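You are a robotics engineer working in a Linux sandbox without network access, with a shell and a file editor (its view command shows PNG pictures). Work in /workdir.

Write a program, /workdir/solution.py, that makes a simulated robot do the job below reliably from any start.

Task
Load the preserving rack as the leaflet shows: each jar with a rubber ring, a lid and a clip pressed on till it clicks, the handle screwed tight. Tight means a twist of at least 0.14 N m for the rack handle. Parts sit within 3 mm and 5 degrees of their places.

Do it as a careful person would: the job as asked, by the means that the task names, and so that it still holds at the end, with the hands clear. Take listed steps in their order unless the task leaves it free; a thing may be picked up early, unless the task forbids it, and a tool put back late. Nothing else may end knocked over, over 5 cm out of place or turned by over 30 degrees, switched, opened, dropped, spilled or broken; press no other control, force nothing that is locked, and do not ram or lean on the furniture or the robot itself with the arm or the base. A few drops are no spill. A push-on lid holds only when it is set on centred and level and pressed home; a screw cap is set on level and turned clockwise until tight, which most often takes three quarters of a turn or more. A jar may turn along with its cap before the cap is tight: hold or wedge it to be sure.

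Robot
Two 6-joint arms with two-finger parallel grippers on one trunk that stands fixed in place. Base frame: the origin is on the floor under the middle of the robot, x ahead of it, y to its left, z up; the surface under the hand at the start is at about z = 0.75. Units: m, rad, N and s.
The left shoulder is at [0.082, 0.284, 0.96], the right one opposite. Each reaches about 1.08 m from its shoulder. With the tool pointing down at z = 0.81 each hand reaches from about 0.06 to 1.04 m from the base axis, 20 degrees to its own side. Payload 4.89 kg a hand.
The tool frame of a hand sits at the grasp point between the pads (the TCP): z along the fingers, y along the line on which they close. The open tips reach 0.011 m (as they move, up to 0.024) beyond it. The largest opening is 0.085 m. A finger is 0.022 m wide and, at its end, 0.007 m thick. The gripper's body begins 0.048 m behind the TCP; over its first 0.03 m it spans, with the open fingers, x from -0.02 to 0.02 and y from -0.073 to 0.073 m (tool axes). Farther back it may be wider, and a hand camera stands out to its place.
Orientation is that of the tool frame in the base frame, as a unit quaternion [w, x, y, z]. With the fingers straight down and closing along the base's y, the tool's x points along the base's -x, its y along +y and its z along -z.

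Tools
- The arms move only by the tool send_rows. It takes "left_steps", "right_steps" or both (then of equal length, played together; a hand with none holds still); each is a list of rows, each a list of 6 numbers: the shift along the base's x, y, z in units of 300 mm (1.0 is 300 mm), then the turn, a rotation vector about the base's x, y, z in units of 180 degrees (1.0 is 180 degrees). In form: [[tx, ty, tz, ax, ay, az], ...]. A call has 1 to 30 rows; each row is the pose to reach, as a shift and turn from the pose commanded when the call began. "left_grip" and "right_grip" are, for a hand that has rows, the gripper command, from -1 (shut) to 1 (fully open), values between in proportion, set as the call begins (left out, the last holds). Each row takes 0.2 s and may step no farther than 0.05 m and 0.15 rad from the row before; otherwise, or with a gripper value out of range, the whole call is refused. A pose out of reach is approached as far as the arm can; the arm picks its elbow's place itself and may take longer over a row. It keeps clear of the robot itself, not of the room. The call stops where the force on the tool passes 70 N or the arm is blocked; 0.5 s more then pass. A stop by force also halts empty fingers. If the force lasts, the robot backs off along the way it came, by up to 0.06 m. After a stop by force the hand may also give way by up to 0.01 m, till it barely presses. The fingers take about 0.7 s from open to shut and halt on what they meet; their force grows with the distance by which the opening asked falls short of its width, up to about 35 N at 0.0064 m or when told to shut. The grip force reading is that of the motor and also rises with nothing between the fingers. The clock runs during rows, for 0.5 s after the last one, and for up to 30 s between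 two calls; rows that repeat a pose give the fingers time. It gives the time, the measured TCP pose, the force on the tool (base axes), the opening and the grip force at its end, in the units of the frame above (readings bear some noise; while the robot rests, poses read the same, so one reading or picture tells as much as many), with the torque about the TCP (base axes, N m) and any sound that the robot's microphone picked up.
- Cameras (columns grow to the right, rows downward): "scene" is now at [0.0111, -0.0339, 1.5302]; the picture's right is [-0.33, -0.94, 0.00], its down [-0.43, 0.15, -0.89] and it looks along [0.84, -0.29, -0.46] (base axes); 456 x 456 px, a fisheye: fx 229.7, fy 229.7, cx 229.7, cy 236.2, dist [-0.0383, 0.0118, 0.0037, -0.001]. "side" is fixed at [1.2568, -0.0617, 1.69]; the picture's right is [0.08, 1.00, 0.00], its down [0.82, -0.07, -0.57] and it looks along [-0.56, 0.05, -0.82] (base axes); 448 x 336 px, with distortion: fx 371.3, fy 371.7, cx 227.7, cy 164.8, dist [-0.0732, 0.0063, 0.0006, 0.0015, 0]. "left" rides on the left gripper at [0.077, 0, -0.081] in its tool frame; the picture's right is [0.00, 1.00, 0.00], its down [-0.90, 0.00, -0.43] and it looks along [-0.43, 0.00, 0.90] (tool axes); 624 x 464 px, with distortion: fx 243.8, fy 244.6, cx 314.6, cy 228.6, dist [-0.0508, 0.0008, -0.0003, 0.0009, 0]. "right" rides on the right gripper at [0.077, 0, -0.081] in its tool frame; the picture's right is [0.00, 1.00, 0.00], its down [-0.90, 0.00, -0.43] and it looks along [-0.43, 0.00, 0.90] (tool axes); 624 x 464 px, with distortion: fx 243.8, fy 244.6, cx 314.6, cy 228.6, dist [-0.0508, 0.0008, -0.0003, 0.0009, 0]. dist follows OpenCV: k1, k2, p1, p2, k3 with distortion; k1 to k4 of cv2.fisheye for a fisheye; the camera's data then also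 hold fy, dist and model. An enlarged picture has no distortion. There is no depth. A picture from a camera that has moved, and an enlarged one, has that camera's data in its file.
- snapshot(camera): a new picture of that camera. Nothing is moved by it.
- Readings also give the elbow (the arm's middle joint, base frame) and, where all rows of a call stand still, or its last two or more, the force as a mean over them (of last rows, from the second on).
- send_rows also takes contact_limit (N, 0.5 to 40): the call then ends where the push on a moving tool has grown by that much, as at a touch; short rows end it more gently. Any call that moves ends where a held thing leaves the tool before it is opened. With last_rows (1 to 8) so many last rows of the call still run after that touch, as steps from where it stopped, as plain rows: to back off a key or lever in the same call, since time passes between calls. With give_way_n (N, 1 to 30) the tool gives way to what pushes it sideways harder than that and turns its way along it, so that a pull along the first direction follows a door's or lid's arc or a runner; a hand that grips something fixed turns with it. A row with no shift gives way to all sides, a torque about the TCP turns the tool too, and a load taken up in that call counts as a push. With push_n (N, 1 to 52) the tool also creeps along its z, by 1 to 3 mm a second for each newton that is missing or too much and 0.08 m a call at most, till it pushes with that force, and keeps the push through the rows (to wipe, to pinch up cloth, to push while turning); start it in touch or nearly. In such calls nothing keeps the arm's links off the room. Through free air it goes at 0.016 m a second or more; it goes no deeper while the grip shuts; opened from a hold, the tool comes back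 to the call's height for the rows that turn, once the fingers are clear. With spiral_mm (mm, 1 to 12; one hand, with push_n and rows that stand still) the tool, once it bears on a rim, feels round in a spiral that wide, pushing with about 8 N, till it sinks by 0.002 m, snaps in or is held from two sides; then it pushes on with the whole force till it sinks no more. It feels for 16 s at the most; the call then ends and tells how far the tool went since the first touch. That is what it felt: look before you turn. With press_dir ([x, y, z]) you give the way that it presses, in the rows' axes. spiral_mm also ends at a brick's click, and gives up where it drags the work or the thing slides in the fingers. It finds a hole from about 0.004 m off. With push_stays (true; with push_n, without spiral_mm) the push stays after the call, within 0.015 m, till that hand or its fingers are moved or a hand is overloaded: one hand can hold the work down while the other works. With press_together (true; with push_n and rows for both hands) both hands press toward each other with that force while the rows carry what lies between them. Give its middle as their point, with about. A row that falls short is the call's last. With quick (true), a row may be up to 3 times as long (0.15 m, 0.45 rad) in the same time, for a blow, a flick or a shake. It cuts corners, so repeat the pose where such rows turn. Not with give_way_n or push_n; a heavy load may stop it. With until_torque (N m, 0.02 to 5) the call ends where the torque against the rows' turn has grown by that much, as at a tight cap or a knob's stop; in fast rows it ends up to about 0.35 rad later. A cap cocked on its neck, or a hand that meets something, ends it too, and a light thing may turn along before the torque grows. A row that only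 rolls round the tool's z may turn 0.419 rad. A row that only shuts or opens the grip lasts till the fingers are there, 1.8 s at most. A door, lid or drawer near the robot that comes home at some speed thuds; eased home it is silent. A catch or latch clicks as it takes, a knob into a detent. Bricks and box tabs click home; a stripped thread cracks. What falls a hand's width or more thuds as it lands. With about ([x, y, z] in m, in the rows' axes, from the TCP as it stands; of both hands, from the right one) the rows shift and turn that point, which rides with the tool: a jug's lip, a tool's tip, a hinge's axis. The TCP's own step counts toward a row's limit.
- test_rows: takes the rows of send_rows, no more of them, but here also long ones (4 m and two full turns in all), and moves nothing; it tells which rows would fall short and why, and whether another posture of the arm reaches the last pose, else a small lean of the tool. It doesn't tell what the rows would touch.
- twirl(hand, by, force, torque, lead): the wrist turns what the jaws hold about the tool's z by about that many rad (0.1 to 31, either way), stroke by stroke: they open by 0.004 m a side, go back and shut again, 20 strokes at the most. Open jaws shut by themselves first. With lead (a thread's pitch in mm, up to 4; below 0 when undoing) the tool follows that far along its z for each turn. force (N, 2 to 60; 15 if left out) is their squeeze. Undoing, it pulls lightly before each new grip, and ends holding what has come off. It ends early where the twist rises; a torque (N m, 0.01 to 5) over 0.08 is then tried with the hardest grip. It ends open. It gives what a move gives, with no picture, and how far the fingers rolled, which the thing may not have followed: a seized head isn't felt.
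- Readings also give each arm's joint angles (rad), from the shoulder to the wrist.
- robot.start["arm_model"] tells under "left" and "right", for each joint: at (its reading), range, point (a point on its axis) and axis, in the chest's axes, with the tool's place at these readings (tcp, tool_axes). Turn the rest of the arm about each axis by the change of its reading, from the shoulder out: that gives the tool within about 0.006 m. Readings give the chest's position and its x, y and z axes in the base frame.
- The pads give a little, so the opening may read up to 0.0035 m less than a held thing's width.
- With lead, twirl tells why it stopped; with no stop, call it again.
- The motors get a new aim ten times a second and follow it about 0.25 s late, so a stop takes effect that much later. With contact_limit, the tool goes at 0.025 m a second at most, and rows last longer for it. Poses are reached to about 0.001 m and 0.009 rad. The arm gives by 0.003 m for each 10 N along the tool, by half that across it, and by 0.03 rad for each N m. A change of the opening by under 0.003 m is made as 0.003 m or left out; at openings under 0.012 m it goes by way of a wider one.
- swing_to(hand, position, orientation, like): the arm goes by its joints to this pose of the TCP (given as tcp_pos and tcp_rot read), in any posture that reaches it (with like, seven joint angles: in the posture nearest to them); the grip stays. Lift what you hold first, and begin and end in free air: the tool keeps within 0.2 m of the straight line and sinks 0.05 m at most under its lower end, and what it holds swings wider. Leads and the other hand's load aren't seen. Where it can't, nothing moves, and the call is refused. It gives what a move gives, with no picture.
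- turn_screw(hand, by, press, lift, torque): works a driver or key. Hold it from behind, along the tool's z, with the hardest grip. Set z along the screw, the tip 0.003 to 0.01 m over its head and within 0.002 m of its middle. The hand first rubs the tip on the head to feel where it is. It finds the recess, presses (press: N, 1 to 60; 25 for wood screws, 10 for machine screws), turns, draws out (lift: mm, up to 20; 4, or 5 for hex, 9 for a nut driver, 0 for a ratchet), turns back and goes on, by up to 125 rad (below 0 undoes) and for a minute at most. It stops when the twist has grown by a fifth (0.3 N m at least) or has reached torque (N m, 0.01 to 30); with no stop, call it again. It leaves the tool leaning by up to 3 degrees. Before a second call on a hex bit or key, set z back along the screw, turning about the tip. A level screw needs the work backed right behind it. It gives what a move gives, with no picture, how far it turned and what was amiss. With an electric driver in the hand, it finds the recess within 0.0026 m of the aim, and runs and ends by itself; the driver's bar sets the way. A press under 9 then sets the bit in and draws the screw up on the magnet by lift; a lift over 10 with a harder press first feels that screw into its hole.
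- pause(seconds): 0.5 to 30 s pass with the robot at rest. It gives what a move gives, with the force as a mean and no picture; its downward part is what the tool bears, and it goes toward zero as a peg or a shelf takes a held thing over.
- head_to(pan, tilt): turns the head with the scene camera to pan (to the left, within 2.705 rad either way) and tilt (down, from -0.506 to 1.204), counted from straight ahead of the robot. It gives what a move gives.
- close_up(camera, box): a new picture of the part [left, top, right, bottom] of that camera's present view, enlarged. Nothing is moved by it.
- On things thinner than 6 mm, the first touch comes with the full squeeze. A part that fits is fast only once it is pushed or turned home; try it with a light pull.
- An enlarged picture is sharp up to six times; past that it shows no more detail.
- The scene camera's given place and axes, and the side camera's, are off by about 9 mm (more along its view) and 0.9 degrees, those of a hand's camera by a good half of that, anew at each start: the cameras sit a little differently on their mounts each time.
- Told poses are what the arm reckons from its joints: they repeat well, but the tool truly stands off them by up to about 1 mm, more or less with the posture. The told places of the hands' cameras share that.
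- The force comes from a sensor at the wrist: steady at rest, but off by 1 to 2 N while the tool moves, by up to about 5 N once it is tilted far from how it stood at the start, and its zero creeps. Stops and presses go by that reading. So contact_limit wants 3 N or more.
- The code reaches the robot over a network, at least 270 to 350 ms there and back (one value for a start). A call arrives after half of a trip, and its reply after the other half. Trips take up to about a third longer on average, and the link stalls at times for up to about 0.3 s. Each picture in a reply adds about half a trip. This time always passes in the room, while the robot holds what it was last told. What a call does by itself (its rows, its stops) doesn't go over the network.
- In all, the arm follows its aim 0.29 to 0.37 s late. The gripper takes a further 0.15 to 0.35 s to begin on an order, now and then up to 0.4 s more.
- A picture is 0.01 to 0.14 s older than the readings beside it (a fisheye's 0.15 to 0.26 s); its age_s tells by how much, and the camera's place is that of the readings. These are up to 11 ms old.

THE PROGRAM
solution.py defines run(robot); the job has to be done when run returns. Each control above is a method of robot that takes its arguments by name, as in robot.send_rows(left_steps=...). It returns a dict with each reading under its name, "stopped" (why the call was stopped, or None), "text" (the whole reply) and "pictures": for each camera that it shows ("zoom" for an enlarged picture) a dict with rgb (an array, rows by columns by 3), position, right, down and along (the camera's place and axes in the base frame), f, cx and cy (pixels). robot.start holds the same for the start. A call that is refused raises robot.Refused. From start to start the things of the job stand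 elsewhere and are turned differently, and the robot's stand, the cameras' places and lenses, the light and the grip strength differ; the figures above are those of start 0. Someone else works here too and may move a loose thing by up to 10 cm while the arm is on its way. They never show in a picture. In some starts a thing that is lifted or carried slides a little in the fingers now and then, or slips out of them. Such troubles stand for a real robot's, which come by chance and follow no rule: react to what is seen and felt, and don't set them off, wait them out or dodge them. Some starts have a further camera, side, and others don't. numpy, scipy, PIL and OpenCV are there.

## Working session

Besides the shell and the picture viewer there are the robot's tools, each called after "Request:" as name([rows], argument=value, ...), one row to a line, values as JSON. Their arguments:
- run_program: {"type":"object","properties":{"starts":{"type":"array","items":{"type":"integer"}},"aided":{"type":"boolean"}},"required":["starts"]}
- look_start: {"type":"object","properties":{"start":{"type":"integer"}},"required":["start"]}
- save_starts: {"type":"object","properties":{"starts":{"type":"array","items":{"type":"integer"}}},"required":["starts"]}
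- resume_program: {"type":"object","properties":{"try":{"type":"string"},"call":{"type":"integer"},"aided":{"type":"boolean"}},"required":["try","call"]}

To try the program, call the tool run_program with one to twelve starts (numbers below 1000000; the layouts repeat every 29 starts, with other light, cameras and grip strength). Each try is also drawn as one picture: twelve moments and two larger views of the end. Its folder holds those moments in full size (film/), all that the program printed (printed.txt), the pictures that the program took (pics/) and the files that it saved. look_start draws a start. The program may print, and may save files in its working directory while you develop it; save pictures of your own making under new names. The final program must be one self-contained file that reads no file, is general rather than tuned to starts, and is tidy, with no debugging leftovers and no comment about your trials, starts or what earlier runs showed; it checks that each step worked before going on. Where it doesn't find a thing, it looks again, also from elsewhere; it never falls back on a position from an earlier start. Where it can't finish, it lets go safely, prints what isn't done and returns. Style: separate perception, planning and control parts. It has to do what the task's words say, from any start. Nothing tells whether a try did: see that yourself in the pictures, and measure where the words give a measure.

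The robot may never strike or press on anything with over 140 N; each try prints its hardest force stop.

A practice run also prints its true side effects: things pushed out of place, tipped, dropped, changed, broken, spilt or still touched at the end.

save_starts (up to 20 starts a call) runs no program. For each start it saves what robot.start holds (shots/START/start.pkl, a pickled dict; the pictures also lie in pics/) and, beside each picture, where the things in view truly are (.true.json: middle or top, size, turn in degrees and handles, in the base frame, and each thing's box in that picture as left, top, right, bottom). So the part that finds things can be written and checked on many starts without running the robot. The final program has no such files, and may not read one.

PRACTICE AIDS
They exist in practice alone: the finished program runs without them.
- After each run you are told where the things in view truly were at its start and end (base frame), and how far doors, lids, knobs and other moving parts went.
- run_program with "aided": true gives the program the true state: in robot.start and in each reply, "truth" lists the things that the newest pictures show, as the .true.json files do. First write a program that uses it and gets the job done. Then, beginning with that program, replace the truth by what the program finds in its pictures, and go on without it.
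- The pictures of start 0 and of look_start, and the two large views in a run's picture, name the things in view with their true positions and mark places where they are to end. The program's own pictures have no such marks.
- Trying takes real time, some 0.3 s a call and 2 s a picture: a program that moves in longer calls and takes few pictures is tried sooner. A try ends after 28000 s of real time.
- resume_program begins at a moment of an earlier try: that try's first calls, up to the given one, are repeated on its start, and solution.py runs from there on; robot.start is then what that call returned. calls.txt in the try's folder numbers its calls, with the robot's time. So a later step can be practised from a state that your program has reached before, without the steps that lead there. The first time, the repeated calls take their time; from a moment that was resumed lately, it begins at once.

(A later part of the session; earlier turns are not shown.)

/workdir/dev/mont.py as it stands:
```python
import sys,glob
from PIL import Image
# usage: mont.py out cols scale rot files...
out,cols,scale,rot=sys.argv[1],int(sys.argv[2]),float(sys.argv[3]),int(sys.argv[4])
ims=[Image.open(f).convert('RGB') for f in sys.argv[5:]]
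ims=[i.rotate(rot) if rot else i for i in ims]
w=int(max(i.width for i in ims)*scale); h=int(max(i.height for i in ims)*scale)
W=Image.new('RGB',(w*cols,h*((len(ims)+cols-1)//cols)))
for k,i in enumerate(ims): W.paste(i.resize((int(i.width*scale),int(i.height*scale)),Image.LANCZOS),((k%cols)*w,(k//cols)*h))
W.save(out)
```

View /workdir/dev/b.png

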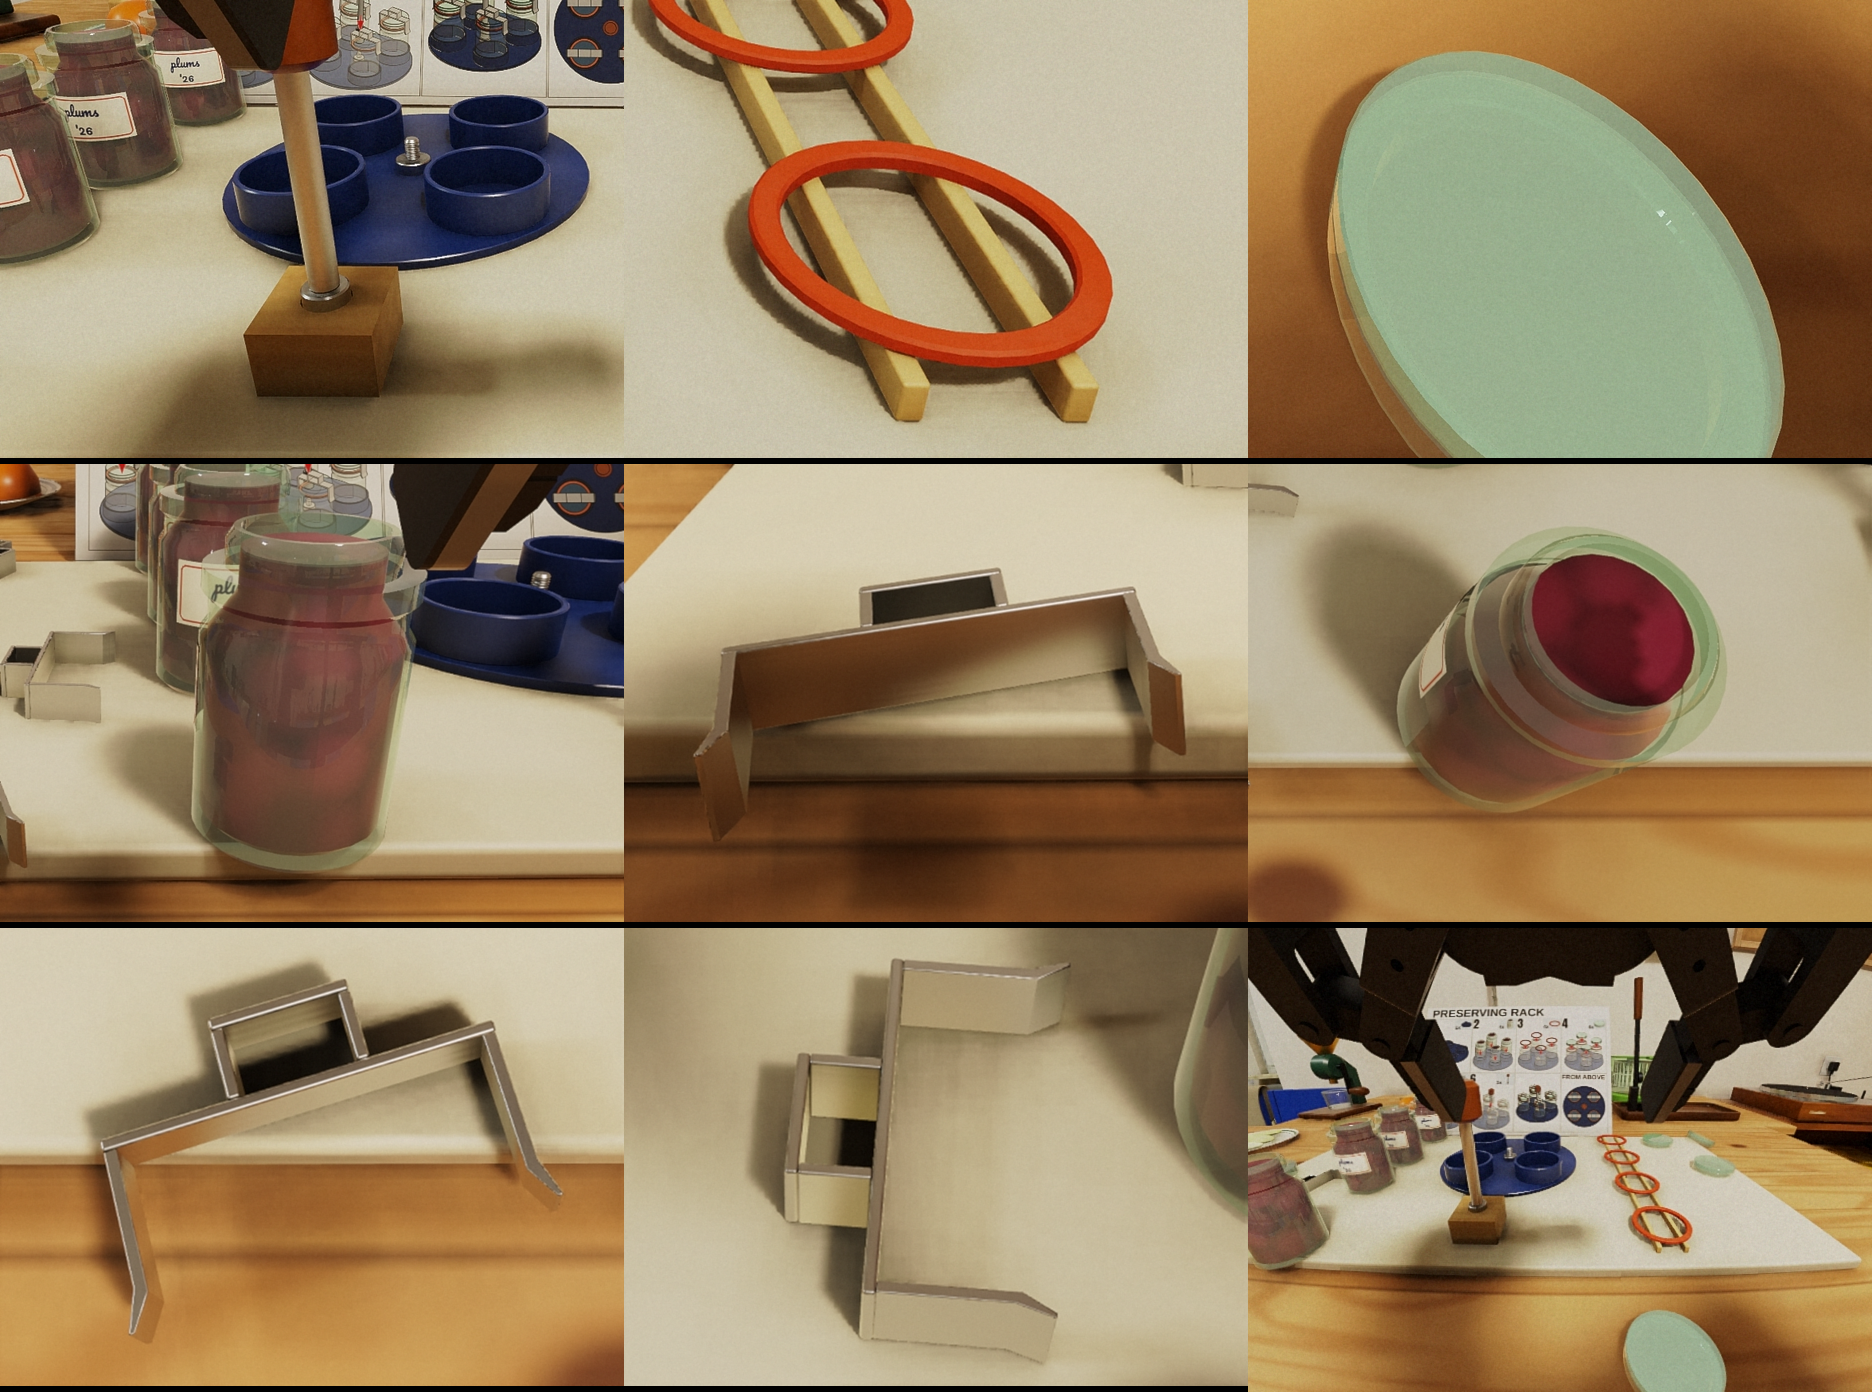

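```bash
cd /workdir; cat > dev/lib0.py <<'E'
import numpy as np, pickle, cv2, time
from scipy.spatial.transform import Rotation as Rot
def R_of(q): return Rot.from_quat([q[1],q[2],q[3],q[0]]).as_matrix()
def q_of(R):
    q=Rot.from_matrix(R).as_quat(); return [float(q[3]),float(q[0]),float(q[1]),float(q[2])]
def rv(v): return Rot.from_rotvec(v).as_matrix()
DOWN=np.diag([-1.,1,-1])
def ori(yaw=0,pitch=0,roll=0):
    "yaw about base z, pitch: fingers lean away from the camera side (deg)"
    return rv([0,0,np.radians(yaw)])@rv([0,-np.radians(pitch),0])@rv([np.radians(roll),0,0])@DOWN
def proj(pic,P):
    P=np.atleast_2d(P)-pic['position']
    C=np.stack([P@pic['right'],P@pic['down'],P@pic['along']],1)
    x,y=C[:,0]/C[:,2],C[:,1]/C[:,2]
    if pic.get('model')=='radial':
        k1,k2,p1,p2,k3=pic['dist']; r2=x*x+y*y; s=1+k1*r2+k2*r2*r2
        x,y=x*s+2*p1*x*y+p2*(r2+2*x*x),y*s+p1*(r2+2*y*y)+2*p2*x*y
    return np.stack([pic['f']*x+pic['cx'],pic.get('fy',pic['f'])*y+pic['cy']],1)
class Bot:
    def __init__(s,robot):
        s.r=robot; s.last=robot.start; s.pics=[]
    def pose(s,h): return np.array(s.last[h+'_tcp_pos']),R_of(s.last[h+'_tcp_rot'])
    def move(s,h,p=None,R=None,grip=None,step=0.04,hold=0,**kw):
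        p0,R0=s.pose(h)
        p=p0 if p is None else np.array(p,float); R=R0 if R is None else R
        w=Rot.from_matrix(R@R0.T).as_rotvec(); d=p-p0
        n=int(min(30-hold,max(1,np.ceil(np.linalg.norm(d)/step),np.ceil(np.linalg.norm(w)/0.14))))
        rows=[list(map(float,np.r_[d/0.3,w/np.pi]*min(1,(i+1)/n))) for i in range(n+hold)]
        a={h+'_steps':rows}
        if grip is not None: a[h+'_grip']=float(grip/0.085*2-1)
        s.last=s.r.send_rows(**a,**kw); return s.last
    def snap(s,h,tag=''):
        r=s.r.snapshot(camera=h); p=dict(r['pictures'][h]); p.update(hand=h,tag=tag,read={k:v for k,v in s.last.items() if k not in('pictures','text')},truth=r.get('truth')); s.pics.append(p); s.full=p; return p
    def zoombox(s,h,box,tag=''):
        r=s.r.close_up(camera=h,box=[int(b) for b in box]); p=dict(r['pictures']['zoom']); p.update(hand=h,tag=tag,box=box,read={k:v for k,v in s.last.items() if k not in('pictures','text')}); s.pics.append(p); return p
    def zoom(s,h,P,half,tag=''):
        pic=s.full; u,v=proj(pic,np.array(P))[0]
        d=(np.array(P)-pic['position'])@pic['along']; k=half/d*pic['f']
        return s.zoombox(h,[max(0,u-k*1.34),max(0,v-k),min(624,u+k*1.34),min(464,v+k)],tag)
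    def save(s,name='pics.pkl'): pickle.dump(s.pics,open(name,'wb'))
    def say(s,h,tag=''):
        l=s.last; print(tag,'t',l['time'],l[h+'_tcp_pos'],'F',l[h+'_wrist_force'],'T',l[h+'_wrist_torque'],'w',l[h+'_gripper_width'],l[h+'_grip_force'],l['stopped'],[x for x in l['text'].split('\n') if not x.startswith(('time','left','right','chest','head'))])
E
cat dev/lib0.py > solution.py; cat >> solution.py <<'E'
def run(robot):
    b=Bot(robot); t0=time.time()
    for h,c,park in (('right',np.array([0.66,-0.2]),None),('left',np.array([0.66,0.12]),None)):
        o='left' if h=='right' else 'right'
        b.move(o,[0.45,0.55 if o=='left' else -0.55,1.1],ori())
        for (dx,dy,z,yaw,pitch,roll) in [(0,0,1.02,0,0,0),(0,0,1.02,60,0,0),(0,0,1.02,120,0,0),(0,0,1.02,0,0,0),(0,0,1.02,-60,0,0),(0,0,1.02,-110,0,0),(0.1,0,0.98,0,-25,0),(-0.05,0,0.98,0,20,0),(0,0.1,1.0,0,0,-20),(0,-0.1,1.0,0,0,20)]:
            b.move(h,[c[0]+dx,c[1]+dy,z],ori(yaw,pitch,roll),hold=2); b.say(h); b.snap(h,'cal')
        b.move(h,[0.5,c[1],0.95],ori(0,-25),hold=2)
        for w in (0.085,0.04,0.0):
            b.move(h,grip=w,hold=5); b.say(h); b.snap(h,'fing')
            if w<0.05: b.zoombox(h,[230,240,400,366],'fingz')
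            else: b.zoombox(h,[150,240,290,344],'fingz'); b.zoombox(h,[340,240,480,344],'fingz')
        b.move(h,grip=0.085,hold=5)
    b.save(); print('real',time.time()-t0)
E
```

```text
(no output)
```

Request:
run_program(starts=[0,4,9])

```text
start 0: the program ran to its end; ended at 113 s after 66 calls; force stops 0; side effects: none; picture: runs/006_start0/film.png
truly, at the start (base frame, m): plum jar middle [0.642, 0.131, 0.804], turned 134.0 degrees; rubber ring middle [0.675, -0.2, 0.77], turned -90.0 degrees; glass lid middle [0.567, -0.169, 0.756], turned -153.0 degrees; plum jar middle [0.755, 0.135, 0.804], turned -90.0 degrees; rubber ring middle [0.755, -0.2, 0.77], turned -90.0 degrees; glass lid middle [0.806, -0.328, 0.768], turned -172.0 degrees; plum jar middle [0.835, 0.135, 0.804], turned -90.0 degrees; rubber ring middle [0.835, -0.2, 0.77], turned -90.0 degrees; glass lid middle [0.938, -0.381, 0.765], turned 76.0 degrees; plum jar middle [0.934, 0.138, 0.804], turned -76.0 degrees; rubber ring middle [0.915, -0.2, 0.77], turned -90.0 degrees; glass lid middle [0.915, -0.285, 0.768], turned -90.0 degrees; spring clip middle [0.631, 0.24, 0.769], turned 107.0 degrees; spring clip middle [0.768, 0.312, 0.768], turned -70.0 degrees; spring clip middle [0.744, 0.202, 0.769], turned 175.0 degrees; spring clip middle [0.93, 0.261, 0.769], turned -22.0 degrees
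truly, at the end (base frame, m): plum jar middle [0.642, 0.131, 0.804], turned 134.0 degrees; rubber ring middle [0.675, -0.2, 0.77], turned -90.0 degrees; glass lid middle [0.567, -0.169, 0.756], turned -153.0 degrees; plum jar middle [0.755, 0.135, 0.804], turned -90.0 degrees; rubber ring middle [0.755, -0.2, 0.77], turned -90.0 degrees; glass lid middle [0.806, -0.328, 0.768], turned -172.0 degrees; plum jar middle [0.835, 0.135, 0.804], turned -90.0 degrees; rubber ring middle [0.835, -0.2, 0.77], turned -90.0 degrees; glass lid middle [0.938, -0.381, 0.765], turned 76.0 degrees; plum jar middle [0.934, 0.138, 0.804], turned -76.0 degrees; rubber ring middle [0.915, -0.2, 0.77], turned -90.0 degrees; glass lid middle [0.915, -0.285, 0.768], turned -90.0 degrees; spring clip middle [0.631, 0.24, 0.769], turned 107.0 degrees; spring clip middle [0.768, 0.312, 0.768], turned -70.0 degrees; spring clip middle [0.744, 0.202, 0.769], turned 175.0 degrees; spring clip middle [0.93, 0.261, 0.769], turned -22.0 degrees
 t 4.2 [0.6604, -0.2003, 1.0199] F [-0.3, 0.5, 0.1] T [-0.07, -0.04, 0.0] w 0.0851 0.0 None []
 t 7.7 [0.6602, -0.2001, 1.02] F [-0.4, 0.4, -0.1] T [-0.05, -0.06, 0.0] w 0.0851 0.0 None []
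 t 11.2 [0.6599, -0.2001, 1.0199] F [-0.1, 0.2, 0.0] T [-0.03, -0.01, -0.01] w 0.0851 0.0 None []
 t 16.2 [0.6599, -0.2003, 1.0199] F [0.1, -0.1, -0.2] T [0.02, 0.02, -0.01] w 0.0851 0.1 None []
 t 19.6 [0.66, -0.1993, 1.02] F [-0.3, 0.1, -0.3] T [0.0, -0.05, 0.0] w 0.0851 0.0 None []
 t 23.0 [0.6597, -0.2005, 1.02] F [-0.2, 0.1, -0.7] T [-0.02, -0.04, 0.0] w 0.0851 0.1 None []
 t 27.7 [0.7598, -0.1998, 0.9807] F [-0.4, -0.3, 0.1] T [0.03, -0.11, -0.02] w 0.0851 0.0 None []
 t 30.8 [0.61, -0.2, 0.98] F [0.3, -0.3, 0.2] T [0.05, 0.06, 0.03] w 0.0851 0.1 None []
 t 33.5 [0.6606, -0.0998, 0.9997] F [1.0, -0.2, -0.3] T [0.04, 0.13, 0.0] w 0.0851 0.0 None []
 t 36.8 [0.6601, -0.3006, 1.0001] F [-1.1, 0.5, -0.3] T [-0.09, -0.16, -0.09] w 0.0851 0.0 None []
 t 41.9 [0.4996, -0.1992, 0.9501] F [-0.3, -0.6, 0.1] T [0.07, -0.08, -0.03] w 0.0851 0.1 None []
 t 46.5 [0.4996, -0.1992, 0.9501] F [-0.3, -0.2, 0.0] T [0.02, -0.07, -0.01] w 0.0405 0.0 None []
 t 50.6 [0.4996, -0.1992, 0.9501] F [-0.2, -0.4, -0.2] T [0.04, -0.05, -0.03] w 0.0 26.4 None []
 t 62.0 [0.6603, 0.1203, 1.0199] F [0.3, -0.2, 0.0] T [0.02, 0.04, -0.01] w 0.0851 0.0 None []
 t 65.5 [0.6603, 0.1201, 1.02] F [0.2, -0.2, -0.2] T [0.04, 0.04, -0.02] w 0.0851 0.0 None []
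 t 69.0 [0.6597, 0.1199, 1.0197] F [0.1, -0.1, 0.1] T [0.02, 0.02, 0.01] w 0.0851 0.0 None []
 t 74.0 [0.6599, 0.1202, 1.0207] F [0.6, -0.3, -0.1] T [0.04, 0.08, 0.0] w 0.0851 0.1 None []
 t 77.5 [0.6603, 0.1198, 1.0196] F [-0.3, -0.4, 0.2] T [0.06, -0.03, 0.0] w 0.0851 0.1 None []
 t 80.8 [0.6597, 0.12, 1.02] F [0.2, -0.3, -0.2] T [0.05, 0.03, 0.01] w 0.0851 0.1 None []
 t 85.6 [0.7599, 0.1201, 0.9799] F [0.0, -0.5, -0.2] T [0.02, -0.02, -0.1] w 0.0851 0.0 None []
 t 88.7 [0.6093, 0.1202, 0.9804] F [0.7, 0.2, -0.3] T [0.0, 0.1, 0.07] w 0.0851 0.1 None []
 t 91.5 [0.6605, 0.2202, 1.0001] F [-0.5, -0.4, -0.8] T [0.04, -0.06, 0.01] w 0.0851 0.1 None []
 t 94.8 [0.6597, 0.0191, 1.0] F [0.6, -0.3, 0.7] T [-0.04, 0.06, 0.05] w 0.0851 0.1 None []
 t 99.9 [0.5007, 0.1201, 0.9501] F [0.3, -0.4, -0.1] T [0.01, 0.01, -0.1] w 0.0851 0.0 None []
 t 104.4 [0.5007, 0.1201, 0.9501] F [0.0, -0.4, 0.1] T [0.01, -0.05, -0.1] w 0.04 0.1 None []
 t 108.3 [0.5007, 0.1201, 0.9501] F [0.2, -0.6, -0.1] T [0.03, -0.01, -0.11] w 0.0 27.0 None []
real 95.31771969795227

start 4: the program ran to its end; ended at 108 s after 66 calls; force stops 0; side effects: none; picture: runs/006_start4/film.png
truly, at the start (base frame, m): plum jar middle [0.616, 0.051, 0.777], turned -90.0 degrees; rubber ring middle [0.725, -0.25, 0.77], turned -90.0 degrees; glass lid middle [0.737, -0.168, 0.768], turned 75.0 degrees; plum jar middle [0.805, 0.085, 0.804], turned -90.0 degrees; rubber ring middle [0.805, -0.25, 0.77], turned -90.0 degrees; glass lid middle [0.805, -0.335, 0.768], turned -90.0 degrees; plum jar middle [0.892, 0.108, 0.804], turned 96.0 degrees; rubber ring middle [0.885, -0.25, 0.77], turned -90.0 degrees; glass lid middle [0.853, -0.426, 0.767], turned 25.0 degrees; plum jar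 middle [0.965, 0.085, 0.804], turned -90.0 degrees; rubber ring middle [0.965, -0.25, 0.77], turned -90.0 degrees; glass lid middle [1.005, -0.353, 0.768], turned 115.0 degrees; spring clip middle [0.686, 0.239, 0.769], turned 167.0 degrees; spring clip middle [0.865, 0.262, 0.766], turned 147.0 degrees; spring clip middle [0.885, 0.165, 0.782], turned 0.0 degrees; spring clip middle [0.946, 0.213, 0.769], turned 57.0 degrees
truly, at the end (base frame, m): plum jar middle [0.616, 0.051, 0.777], turned -90.0 degrees; rubber ring middle [0.725, -0.25, 0.77], turned -90.0 degrees; glass lid middle [0.737, -0.168, 0.768], turned 75.0 degrees; plum jar middle [0.805, 0.085, 0.804], turned -90.0 degrees; rubber ring middle [0.805, -0.25, 0.77], turned -90.0 degrees; glass lid middle [0.805, -0.335, 0.768], turned -90.0 degrees; plum jar middle [0.892, 0.108, 0.804], turned 96.0 degrees; rubber ring middle [0.885, -0.25, 0.77], turned -90.0 degrees; glass lid middle [0.853, -0.426, 0.767], turned 25.0 degrees; plum jar middle [0.965, 0.085, 0.804], turned -90.0 degrees; rubber ring middle [0.965, -0.25, 0.77], turned -90.0 degrees; glass lid middle [1.005, -0.353, 0.768], turned 115.0 degrees; spring clip middle [0.686, 0.239, 0.769], turned 167.0 degrees; spring clip middle [0.865, 0.262, 0.766], turned 147.0 degrees; spring clip middle [0.885, 0.165, 0.782], turned 0.0 degrees; spring clip middle [0.946, 0.213, 0.769], turned 57.0 degrees
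 t 4.3 [0.6601, -0.2002, 1.0196] F [-0.7, -0.6, -0.6] T [0.08, -0.1, 0.0] w 0.0852 0.1 None []
 t 7.8 [0.66, -0.2002, 1.0204] F [-0.8, 0.1, -0.5] T [-0.01, -0.11, 0.01] w 0.0852 0.1 None []
 t 11.2 [0.6601, -0.2001, 1.0203] F [0.1, 0.2, -0.2] T [-0.03, 0.01, -0.01] w 0.0852 0.0 None []
 t 15.9 [0.6603, -0.1996, 1.0196] F [-0.3, -0.3, -0.5] T [0.04, -0.04, 0.0] w 0.0852 0.0 None []
 t 19.3 [0.6599, -0.2, 1.0196] F [0.0, 0.1, -0.4] T [-0.02, -0.01, 0.0] w 0.0852 0.1 None []
 t 22.5 [0.6596, -0.2002, 1.0204] F [-1.3, -0.3, -0.2] T [0.05, -0.19, 0.0] w 0.0852 0.1 None []
 t 27.1 [0.7602, -0.1996, 0.9803] F [-1.2, -0.4, -1.2] T [0.07, -0.04, -0.02] w 0.0852 0.0 None []
 t 30.1 [0.6094, -0.2006, 0.98] F [1.2, -0.1, 1.0] T [0.0, 0.16, 0.02] w 0.0852 0.1 None []
 t 32.7 [0.6604, -0.0992, 1.0] F [-0.9, 0.2, -0.3] T [-0.04, -0.13, 0.04] w 0.0852 0.0 None []
 t 35.7 [0.66, -0.3005, 1.0002] F [0.3, -1.2, -0.8] T [0.19, 0.04, 0.0] w 0.0852 0.1 None []
 t 40.7 [0.5, -0.2001, 0.9497] F [-1.1, -0.5, -1.7] T [0.09, 0.0, -0.03] w 0.0852 0.1 None []
 t 45.0 [0.5, -0.2001, 0.9496] F [-1.1, 0.2, -1.5] T [0.01, -0.01, 0.02] w 0.0405 0.1 None []
 t 48.7 [0.5, -0.2001, 0.9497] F [-1.2, -0.5, -1.4] T [0.1, -0.04, -0.01] w 0.0 29.9 None []
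 t 59.4 [0.66, 0.1198, 1.0197] F [-0.2, 0.1, -0.3] T [-0.02, -0.03, 0.01] w 0.0852 0.1 None []
 t 62.8 [0.6603, 0.1205, 1.02] F [0.2, 0.2, -0.3] T [-0.04, 0.04, 0.01] w 0.0852 0.1 None []
 t 66.3 [0.6603, 0.1204, 1.0202] F [0.1, 0.4, -0.4] T [-0.05, 0.03, 0.02] w 0.0852 0.1 None []
 t 71.1 [0.6597, 0.1199, 1.0203] F [0.3, 0.1, -0.4] T [-0.01, 0.06, 0.02] w 0.0852 0.0 None []
 t 74.5 [0.6597, 0.1198, 1.0198] F [0.2, 0.5, -0.2] T [-0.07, 0.03, 0.01] w 0.0852 0.0 None []
 t 77.7 [0.6598, 0.1202, 1.0199] F [-0.1, 0.4, -0.3] T [-0.05, -0.01, 0.0] w 0.0852 0.1 None []
 t 82.3 [0.7603, 0.1202, 0.9798] F [-0.6, 1.0, -1.6] T [-0.14, 0.01, 0.07] w 0.0852 0.0 None []
 t 85.4 [0.6092, 0.1198, 0.9806] F [0.1, -0.2, 0.3] T [0.06, 0.04, 0.04] w 0.0852 0.0 None []
 t 88.0 [0.6607, 0.2196, 0.9999] F [-0.9, 0.9, -1.7] T [-0.2, -0.09, 0.02] w 0.0852 0.2 None []
 t 90.8 [0.6595, 0.0194, 1.0] F [0.5, -0.1, 0.4] T [0.0, 0.06, 0.08] w 0.0852 0.0 None []
 t 95.7 [0.5005, 0.1203, 0.9496] F [-0.1, 1.0, -1.6] T [-0.13, 0.06, 0.07] w 0.0852 0.1 None []
 t 100.0 [0.5005, 0.1203, 0.9496] F [-0.1, 0.8, -1.3] T [-0.09, 0.06, 0.06] w 0.0405 0.0 None []
 t 103.7 [0.5005, 0.1203, 0.9496] F [-0.1, 0.8, -1.3] T [-0.1, 0.05, 0.07] w 0.0 29.9 None []
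real 92.32615637779236

start 9: the program ran to its end; ended at 114 s after 66 calls; force stops 0; side effects: none; picture: runs/006_start9/film.png
truly, at the start (base frame, m): plum jar middle [0.546, -0.238, 0.777], turned 81.0 degrees; rubber ring middle [0.675, -0.35, 0.77], turned -90.0 degrees; glass lid middle [0.726, -0.524, 0.767], turned 111.0 degrees; plum jar middle [0.755, -0.015, 0.804], turned -90.0 degrees; rubber ring middle [0.755, -0.35, 0.77], turned -90.0 degrees; glass lid middle [0.755, -0.435, 0.768], turned -90.0 degrees; plum jar middle [0.835, -0.015, 0.804], turned -90.0 degrees; rubber ring middle [0.835, -0.35, 0.77], turned -90.0 degrees; glass lid middle [0.832, -0.513, 0.768], turned -94.0 degrees; plum jar middle [0.935, -0.006, 0.804], turned 20.0 degrees; rubber ring middle [0.915, -0.35, 0.77], turned -90.0 degrees; glass lid middle [0.926, -0.533, 0.765], turned 180.0 degrees; spring clip middle [0.646, -0.085, 0.769], turned 161.0 degrees; spring clip middle [0.864, 0.133, 0.769], turned 175.0 degrees; spring clip middle [0.957, 0.123, 0.769], turned -133.0 degrees; spring clip middle [0.758, 0.156, 0.769], turned 171.0 degrees
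truly, at the end (base frame, m): plum jar middle [0.546, -0.238, 0.777], turned 81.0 degrees; rubber ring middle [0.675, -0.35, 0.77], turned -90.0 degrees; glass lid middle [0.726, -0.524, 0.767], turned 111.0 degrees; plum jar middle [0.755, -0.015, 0.804], turned -90.0 degrees; rubber ring middle [0.755, -0.35, 0.77], turned -90.0 degrees; glass lid middle [0.755, -0.435, 0.768], turned -90.0 degrees; plum jar middle [0.835, -0.015, 0.804], turned -90.0 degrees; rubber ring middle [0.835, -0.35, 0.77], turned -90.0 degrees; glass lid middle [0.832, -0.513, 0.768], turned -94.0 degrees; plum jar middle [0.935, -0.006, 0.804], turned 20.0 degrees; rubber ring middle [0.915, -0.35, 0.77], turned -90.0 degrees; glass lid middle [0.926, -0.533, 0.765], turned 180.0 degrees; spring clip middle [0.646, -0.085, 0.769], turned 161.0 degrees; spring clip middle [0.864, 0.133, 0.769], turned 175.0 degrees; spring clip middle [0.957, 0.123, 0.769], turned -133.0 degrees; spring clip middle [0.758, 0.156, 0.769], turned 171.0 degrees
 t 5.3 [0.6598, -0.2, 1.0201] F [-1.1, -0.8, 0.9] T [0.13, -0.19, 0.02] w 0.085 0.1 None []
 t 8.9 [0.6597, -0.1999, 1.0201] F [-0.7, -1.0, 0.4] T [0.14, -0.12, 0.02] w 0.085 0.1 None []
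 t 12.4 [0.6602, -0.2001, 1.02] F [-1.5, -0.6, 0.7] T [0.09, -0.23, 0.0] w 0.085 0.0 None []
 t 17.4 [0.6601, -0.2003, 1.0201] F [-1.0, -0.2, 0.3] T [0.04, -0.15, 0.0] w 0.085 0.0 None []
 t 20.9 [0.6601, -0.2003, 1.0199] F [-1.1, -0.2, 0.3] T [0.03, -0.18, 0.01] w 0.085 0.1 None []
 t 24.3 [0.6601, -0.1997, 1.0199] F [-1.2, 0.2, 0.5] T [-0.03, -0.18, 0.01] w 0.085 0.0 None []
 t 29.0 [0.7596, -0.2001, 0.9795] F [-0.4, 0.0, 1.0] T [-0.03, -0.09, 0.02] w 0.085 0.1 None []
 t 32.2 [0.6099, -0.1999, 0.9803] F [-0.3, -1.0, 1.0] T [0.16, 0.0, 0.04] w 0.085 0.1 None []
 t 35.0 [0.6601, -0.0997, 0.9997] F [-1.1, -0.7, 1.2] T [0.12, -0.19, 0.01] w 0.085 0.2 None []
 t 38.1 [0.6603, -0.3008, 1.0006] F [-0.9, -0.2, -0.9] T [0.07, -0.11, -0.02] w 0.085 0.1 None []
 t 43.3 [0.4996, -0.1991, 0.9495] F [0.2, -0.1, 1.0] T [0.0, -0.03, 0.0] w 0.085 0.1 None []
 t 47.9 [0.4999, -0.1996, 0.9494] F [-0.2, -0.8, 1.0] T [0.08, -0.07, -0.05] w 0.0406 0.2 None []
 t 51.9 [0.4999, -0.1996, 0.9494] F [-0.1, -0.7, 0.9] T [0.08, -0.06, -0.03] w 0.0 24.7 None []
 t 63.2 [0.6598, 0.1203, 1.0201] F [-0.8, 0.3, 0.7] T [-0.06, -0.11, 0.0] w 0.085 0.1 None []
 t 66.8 [0.6603, 0.1202, 1.0202] F [0.0, 0.4, -0.5] T [-0.07, 0.01, 0.0] w 0.085 0.1 None []
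 t 70.3 [0.6601, 0.1205, 1.0194] F [-0.1, 0.9, -0.1] T [-0.15, -0.01, 0.0] w 0.085 0.0 None []
 t 75.3 [0.6602, 0.1195, 1.0204] F [0.2, 0.2, 0.3] T [-0.05, 0.02, -0.01] w 0.085 0.0 None []
 t 78.8 [0.6601, 0.1202, 1.0204] F [-0.1, 0.6, -0.2] T [-0.12, -0.03, 0.0] w 0.085 0.1 None []
 t 82.2 [0.66, 0.1202, 1.0197] F [0.2, 0.1, 0.2] T [-0.03, 0.03, -0.01] w 0.085 0.1 None []
 t 87.0 [0.7594, 0.1197, 0.9801] F [-0.2, -0.2, 0.2] T [-0.02, -0.04, -0.05] w 0.085 0.1 None []
 t 90.1 [0.6097, 0.1199, 0.98] F [0.0, 0.8, 0.2] T [-0.11, 0.0, -0.02] w 0.085 0.1 None []
 t 92.9 [0.6604, 0.2203, 0.9999] F [-1.0, -0.3, 0.0] T [0.03, -0.12, 0.08] w 0.085 0.2 None []
 t 96.0 [0.6594, 0.0199, 0.9995] F [0.7, 0.8, -0.2] T [-0.13, 0.08, -0.01] w 0.085 0.1 None []
 t 101.2 [0.5007, 0.1201, 0.9505] F [0.5, -1.0, -0.3] T [0.11, 0.06, -0.1] w 0.085 0.1 None []
 t 105.8 [0.5007, 0.1201, 0.9505] F [0.3, -1.0, -0.2] T [0.11, 0.04, -0.1] w 0.0406 0.0 None []
 t 109.7 [0.5007, 0.1201, 0.9505] F [0.5, -1.1, 0.0] T [0.13, 0.05, -0.11] w 0.0 24.2 None []
real 97.19390177726746
```

```bash
cd /workdir; ls runs; cut -c1-200 runs/006_start0/printed.txt | tail -15
```

```text
003_start4
004_start0
005_start0
006_start0
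006_start4
006_start9
 t 50.6 [0.4996, -0.1992, 0.9501] F [-0.2, -0.4, -0.2] T [0.04, -0.05, -0.03] w 0.0 26.4 None []
 t 62.0 [0.6603, 0.1203, 1.0199] F [0.3, -0.2, 0.0] T [0.02, 0.04, -0.01] w 0.0851 0.0 None []
 t 65.5 [0.6603, 0.1201, 1.02] F [0.2, -0.2, -0.2] T [0.04, 0.04, -0.02] w 0.0851 0.0 None []
 t 69.0 [0.6597, 0.1199, 1.0197] F [0.1, -0.1, 0.1] T [0.02, 0.02, 0.01] w 0.0851 0.0 None []
 t 74.0 [0.6599, 0.1202, 1.0207] F [0.6, -0.3, -0.1] T [0.04, 0.08, 0.0] w 0.0851 0.1 None []
 t 77.5 [0.6603, 0.1198, 1.0196] F [-0.3, -0.4, 0.2] T [0.06, -0.03, 0.0] w 0.0851 0.1 None []
 t 80.8 [0.6597, 0.12, 1.02] F [0.2, -0.3, -0.2] T [0.05, 0.03, 0.01] w 0.0851 0.1 None []
 t 85.6 [0.7599, 0.1201, 0.9799] F [0.0, -0.5, -0.2] T [0.02, -0.02, -0.1] w 0.0851 0.0 None []
 t 88.7 [0.6093, 0.1202, 0.9804] F [0.7, 0.2, -0.3] T [0.0, 0.1, 0.07] w 0.0851 0.1 None []
 t 91.5 [0.6605, 0.2202, 1.0001] F [-0.5, -0.4, -0.8] T [0.04, -0.06, 0.01] w 0.0851 0.1 None []
 t 94.8 [0.6597, 0.0191, 1.0] F [0.6, -0.3, 0.7] T [-0.04, 0.06, 0.05] w 0.0851 0.1 None []
 t 99.9 [0.5007, 0.1201, 0.9501] F [0.3, -0.4, -0.1] T [0.01, 0.01, -0.1] w 0.0851 0.0 None []
 t 104.4 [0.5007, 0.1201, 0.9501] F [0.0, -0.4, 0.1] T [0.01, -0.05, -0.1] w 0.04 0.1 None []
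 t 108.3 [0.5007, 0.1201, 0.9501] F [0.2, -0.6, -0.1] T [0.03, -0.01, -0.11] w 0.0 27.0 None []
real 95.31771969795227
```

```bash
cd /workdir; cat > dev/ba0.py <<'E'
import sys; sys.path.insert(0,'dev')
from lib0 import *
from scipy.optimize import least_squares
A=np.radians(25.5)
def tool_from_pic(p):
    C=np.stack([p['right'],p['down'],p['along']],1); u,_,vt=np.linalg.svd(C); return p['position'],u@vt
for run in sys.argv[1:]:
  pics=pickle.load(open(run+'/pics.pkl','rb'))
  for h in('right','left'):
    P=[p for p in pics if p['hand']==h and p['tag']=='cal']
    M=[];T=[]
    for p in P:
        R=R_of(p['read'][h+'_tcp_rot']); pos,C=tool_from_pic(p); M.append(R.T@C); T.append(R.T@(pos-p['read'][h+'_tcp_pos']))
    print(np.mean(T,0).round(5),np.std(T,0).round(5),np.degrees(Rot.from_matrix(np.mean(M,0)).as_euler('ZYX')).round(3))
    t=time.time()
    sift=cv2.SIFT_create(1500,contrastThreshold=0.02); F=[]
    for p in P:
        g=cv2.cvtColor(p['rgb'],cv2.COLOR_RGB2GRAY)
        m=np.full(g.shape,255,np.uint8); m[260:]=0
        m[260:400,245:385]=255
        k,d=sift.detectAndCompute(g,m)
        K=np.array([[p['f'],0,p['cx']],[0,p['fy'],p['cy']],[0,0,1]])
        xy=cv2.undistortPointsIter(np.array([q.pt for q in k])[:,None]+float(-0.25),K,np.array(p['dist']),None,None,(3,30,1e-9))[:,0]
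        F.append((np.c_[xy,np.ones(len(xy))],d))
    bf=cv2.BFMatcher(); I=[];J=[];XA=[];XB=[]
    for i in range(len(P)):
        for j in range(i):
            for m,n in bf.knnMatch(F[i][1],F[j][1],k=2):
                if m.distance<0.7*n.distance: I.append(i);J.append(j);XA.append(F[i][0][m.queryIdx]);XB.append(F[j][0][m.trainIdx])
    I,J,XA,XB=map(np.array,(I,J,XA,XB))
    XA/=np.linalg.norm(XA,axis=1)[:,None]; XB/=np.linalg.norm(XB,axis=1)[:,None]
    pos=np.array([tool_from_pic(p)[0] for p in P]); C=np.array([tool_from_pic(p)[1] for p in P])
    Mm=np.mean(M,0)
    def res(x,sel):
        c=pos+C@(Mm.T@x[:3]); Rr=C@rv(Mm.T@x[3:6])
        a=np.einsum('nij,nj->ni',Rr[I[sel]],XA[sel]); b=np.einsum('nij,nj->ni',Rr[J[sel]],XB[sel]); t=c[J[sel]]-c[I[sel]]
        n1=np.cross(t,a); n2=np.cross(t,b)
        return 244*np.sum(n1*b,1)/np.sqrt(np.sum(n1*n1,1)+np.sum(n2*n2,1)+1e-12)
    sel=np.linalg.norm(pos[I]-pos[J],axis=1)>0.03
    x=np.zeros(6); sel&=np.abs(res(x,np.ones(len(I),bool)))<12
    for fs in(3,1,0.3):
        x=least_squares(res,x,args=(sel,),loss='cauchy',f_scale=fs,x_scale=[.001]*6).x
    r=res(x,sel); print(run,h,len(r),'t mm',(x[:3]*1000).round(2),'rot deg',np.degrees(x[3:]).round(3),'med',np.median(np.abs(r)).round(3),time.time()-t)
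    for name,ids in(('roll',[0,1,2,3,4,5]),('tilt',[0,3,6,7,8,9]),('mix',[0,1,5,6,9])):
        s2=sel&np.isin(I,ids)&np.isin(J,ids); y=least_squares(res,x,args=(s2,),loss='cauchy',f_scale=.3,x_scale=[.001]*6).x
        print('     ',name,s2.sum(),(y[:3]*1000).round(2),np.degrees(y[3:]).round(3),np.median(np.abs(res(y,s2))).round(3))
    np.save(run+f'/cal_{h}.npy',x)
E
python3 dev/ba0.py runs/006_start0 runs/006_start4 runs/006_start9; cd runs/006_start0/pics; ls *.png | tail -22 | head -12 | tr '\n' ' '; python3 ../../../dev/mont.py /workdir/dev/b.png 3 0.9 0 $(ls *.png | tail -7)
```

```text
[ 7.724e-02  4.000e-05 -8.127e-02] [0.00048 0.00044 0.00021] [ 9.0027e+01 -5.1000e-02 -2.5527e+01]
runs/006_start0 right 1197 t mm [-5.29 -1.62  6.77] rot deg [ 0.083  0.1   -0.4  ] med 0.416 0.7931795120239258
      roll 587 [ 4.36  1.92 21.12] [0.086 0.09  2.217] 0.616
      tilt 385 [-4.74 -0.6   7.33] [ 0.086  0.203 -0.271] 0.23
      mix 217 [  0.14  -1.64 -22.7 ] [ 0.087  0.12  -0.255] 0.609
[ 0.07676  0.0001  -0.08154] [0.0002  0.00021 0.00019] [ 9.0035e+01 -2.0000e-02 -2.5533e+01]
runs/006_start0 left 1640 t mm [ 1.27  1.4  -5.42] rot deg [0.163 0.439 0.209] med 0.233 0.7585947513580322
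      roll 571 [ 23.88   6.39 -92.46] [0.146 0.469 2.85 ] 0.337
      tilt 701 [ 1.22 -0.27 -4.86] [0.061 0.418 0.061] 0.155
      mix 331 [ 0.67  1.68 -2.98] [0.184 0.438 0.203] 0.316
[ 0.07697  0.00042 -0.0812 ] [0.00038 0.00034 0.00016] [ 9.0068e+01 -1.2000e-02 -2.5469e+01]
runs/006_start4 right 1310 t mm [-9.89  4.08  7.5 ] rot deg [-0.441  0.37  -0.308] med 0.472 0.7774372100830078
      roll 508 [18.43  7.55 33.8 ] [-0.389  0.348  0.426] 0.68
      tilt 589 [-11.32   2.96   6.75] [-0.563  0.419 -0.369] 0.263
      mix 293 [-13.06   3.98  25.47] [-0.358  0.338 -0.651] 0.43
[ 7.685e-02 -9.000e-05 -8.160e-02] [0.00034 0.00034 0.00013] [ 9.0040e+01 -2.8000e-02 -2.5476e+01]
runs/006_start4 left 1632 t mm [ 3.33  1.35 -4.15] rot deg [-0.104 -0.241  0.118] med 0.309 0.6169619560241699
      roll 547 [ 50.97 -17.07 473.61] [-0.155 -0.198 -8.351] 0.387
      tilt 632 [ 5.43  1.61 -6.56] [-0.166 -0.308  0.152] 0.215
      mix 362 [ 3.73  0.86 -7.35] [-0.134 -0.196  0.07 ] 0.265
[ 0.077    0.0005  -0.08115] [0.00053 0.00042 0.00023] [ 8.9986e+01 -5.0000e-03 -2.5465e+01]
runs/006_start9 right 1864 t mm [-2.19  0.13  9.47] rot deg [ 0.411 -0.293 -0.945] med 0.341 0.6723923683166504
      roll 683 [ 34.58  23.84 -36.02] [ 0.462 -0.179 10.93 ] 0.444
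      tilt 852 [-2.8   4.39  7.27] [ 0.252 -0.144 -0.299] 0.199
      mix 382 [-4.45  0.18 18.57] [ 0.398 -0.309 -0.784] 0.333
[ 0.07677 -0.00011 -0.08156] [0.00026 0.00023 0.00023] [ 8.9979e+01 -3.0000e-03 -2.5444e+01]
runs/006_start9 left 1904 t mm [-2.69 -1.31 -0.9 ] rot deg [ 0.564 -0.535  0.493] med 0.387 0.8001341819763184
      roll 672 [-11.85   0.49  16.46] [ 0.607 -0.555  1.724] 0.442
      tilt 697 [-2.47 -0.24 -2.58] [ 0.447 -0.541  0.599] 0.283
      mix 465 [-2.16 -1.23 -1.86] [ 0.591 -0.541  0.394] 0.415
032_zoom.png 035_right.png 036_zoom.png 038_right.png 039_zoom.png 045_left.png 048_left.png 050_left.png 053_left.png 055_left.png 058_left.png 060_left.png 
```

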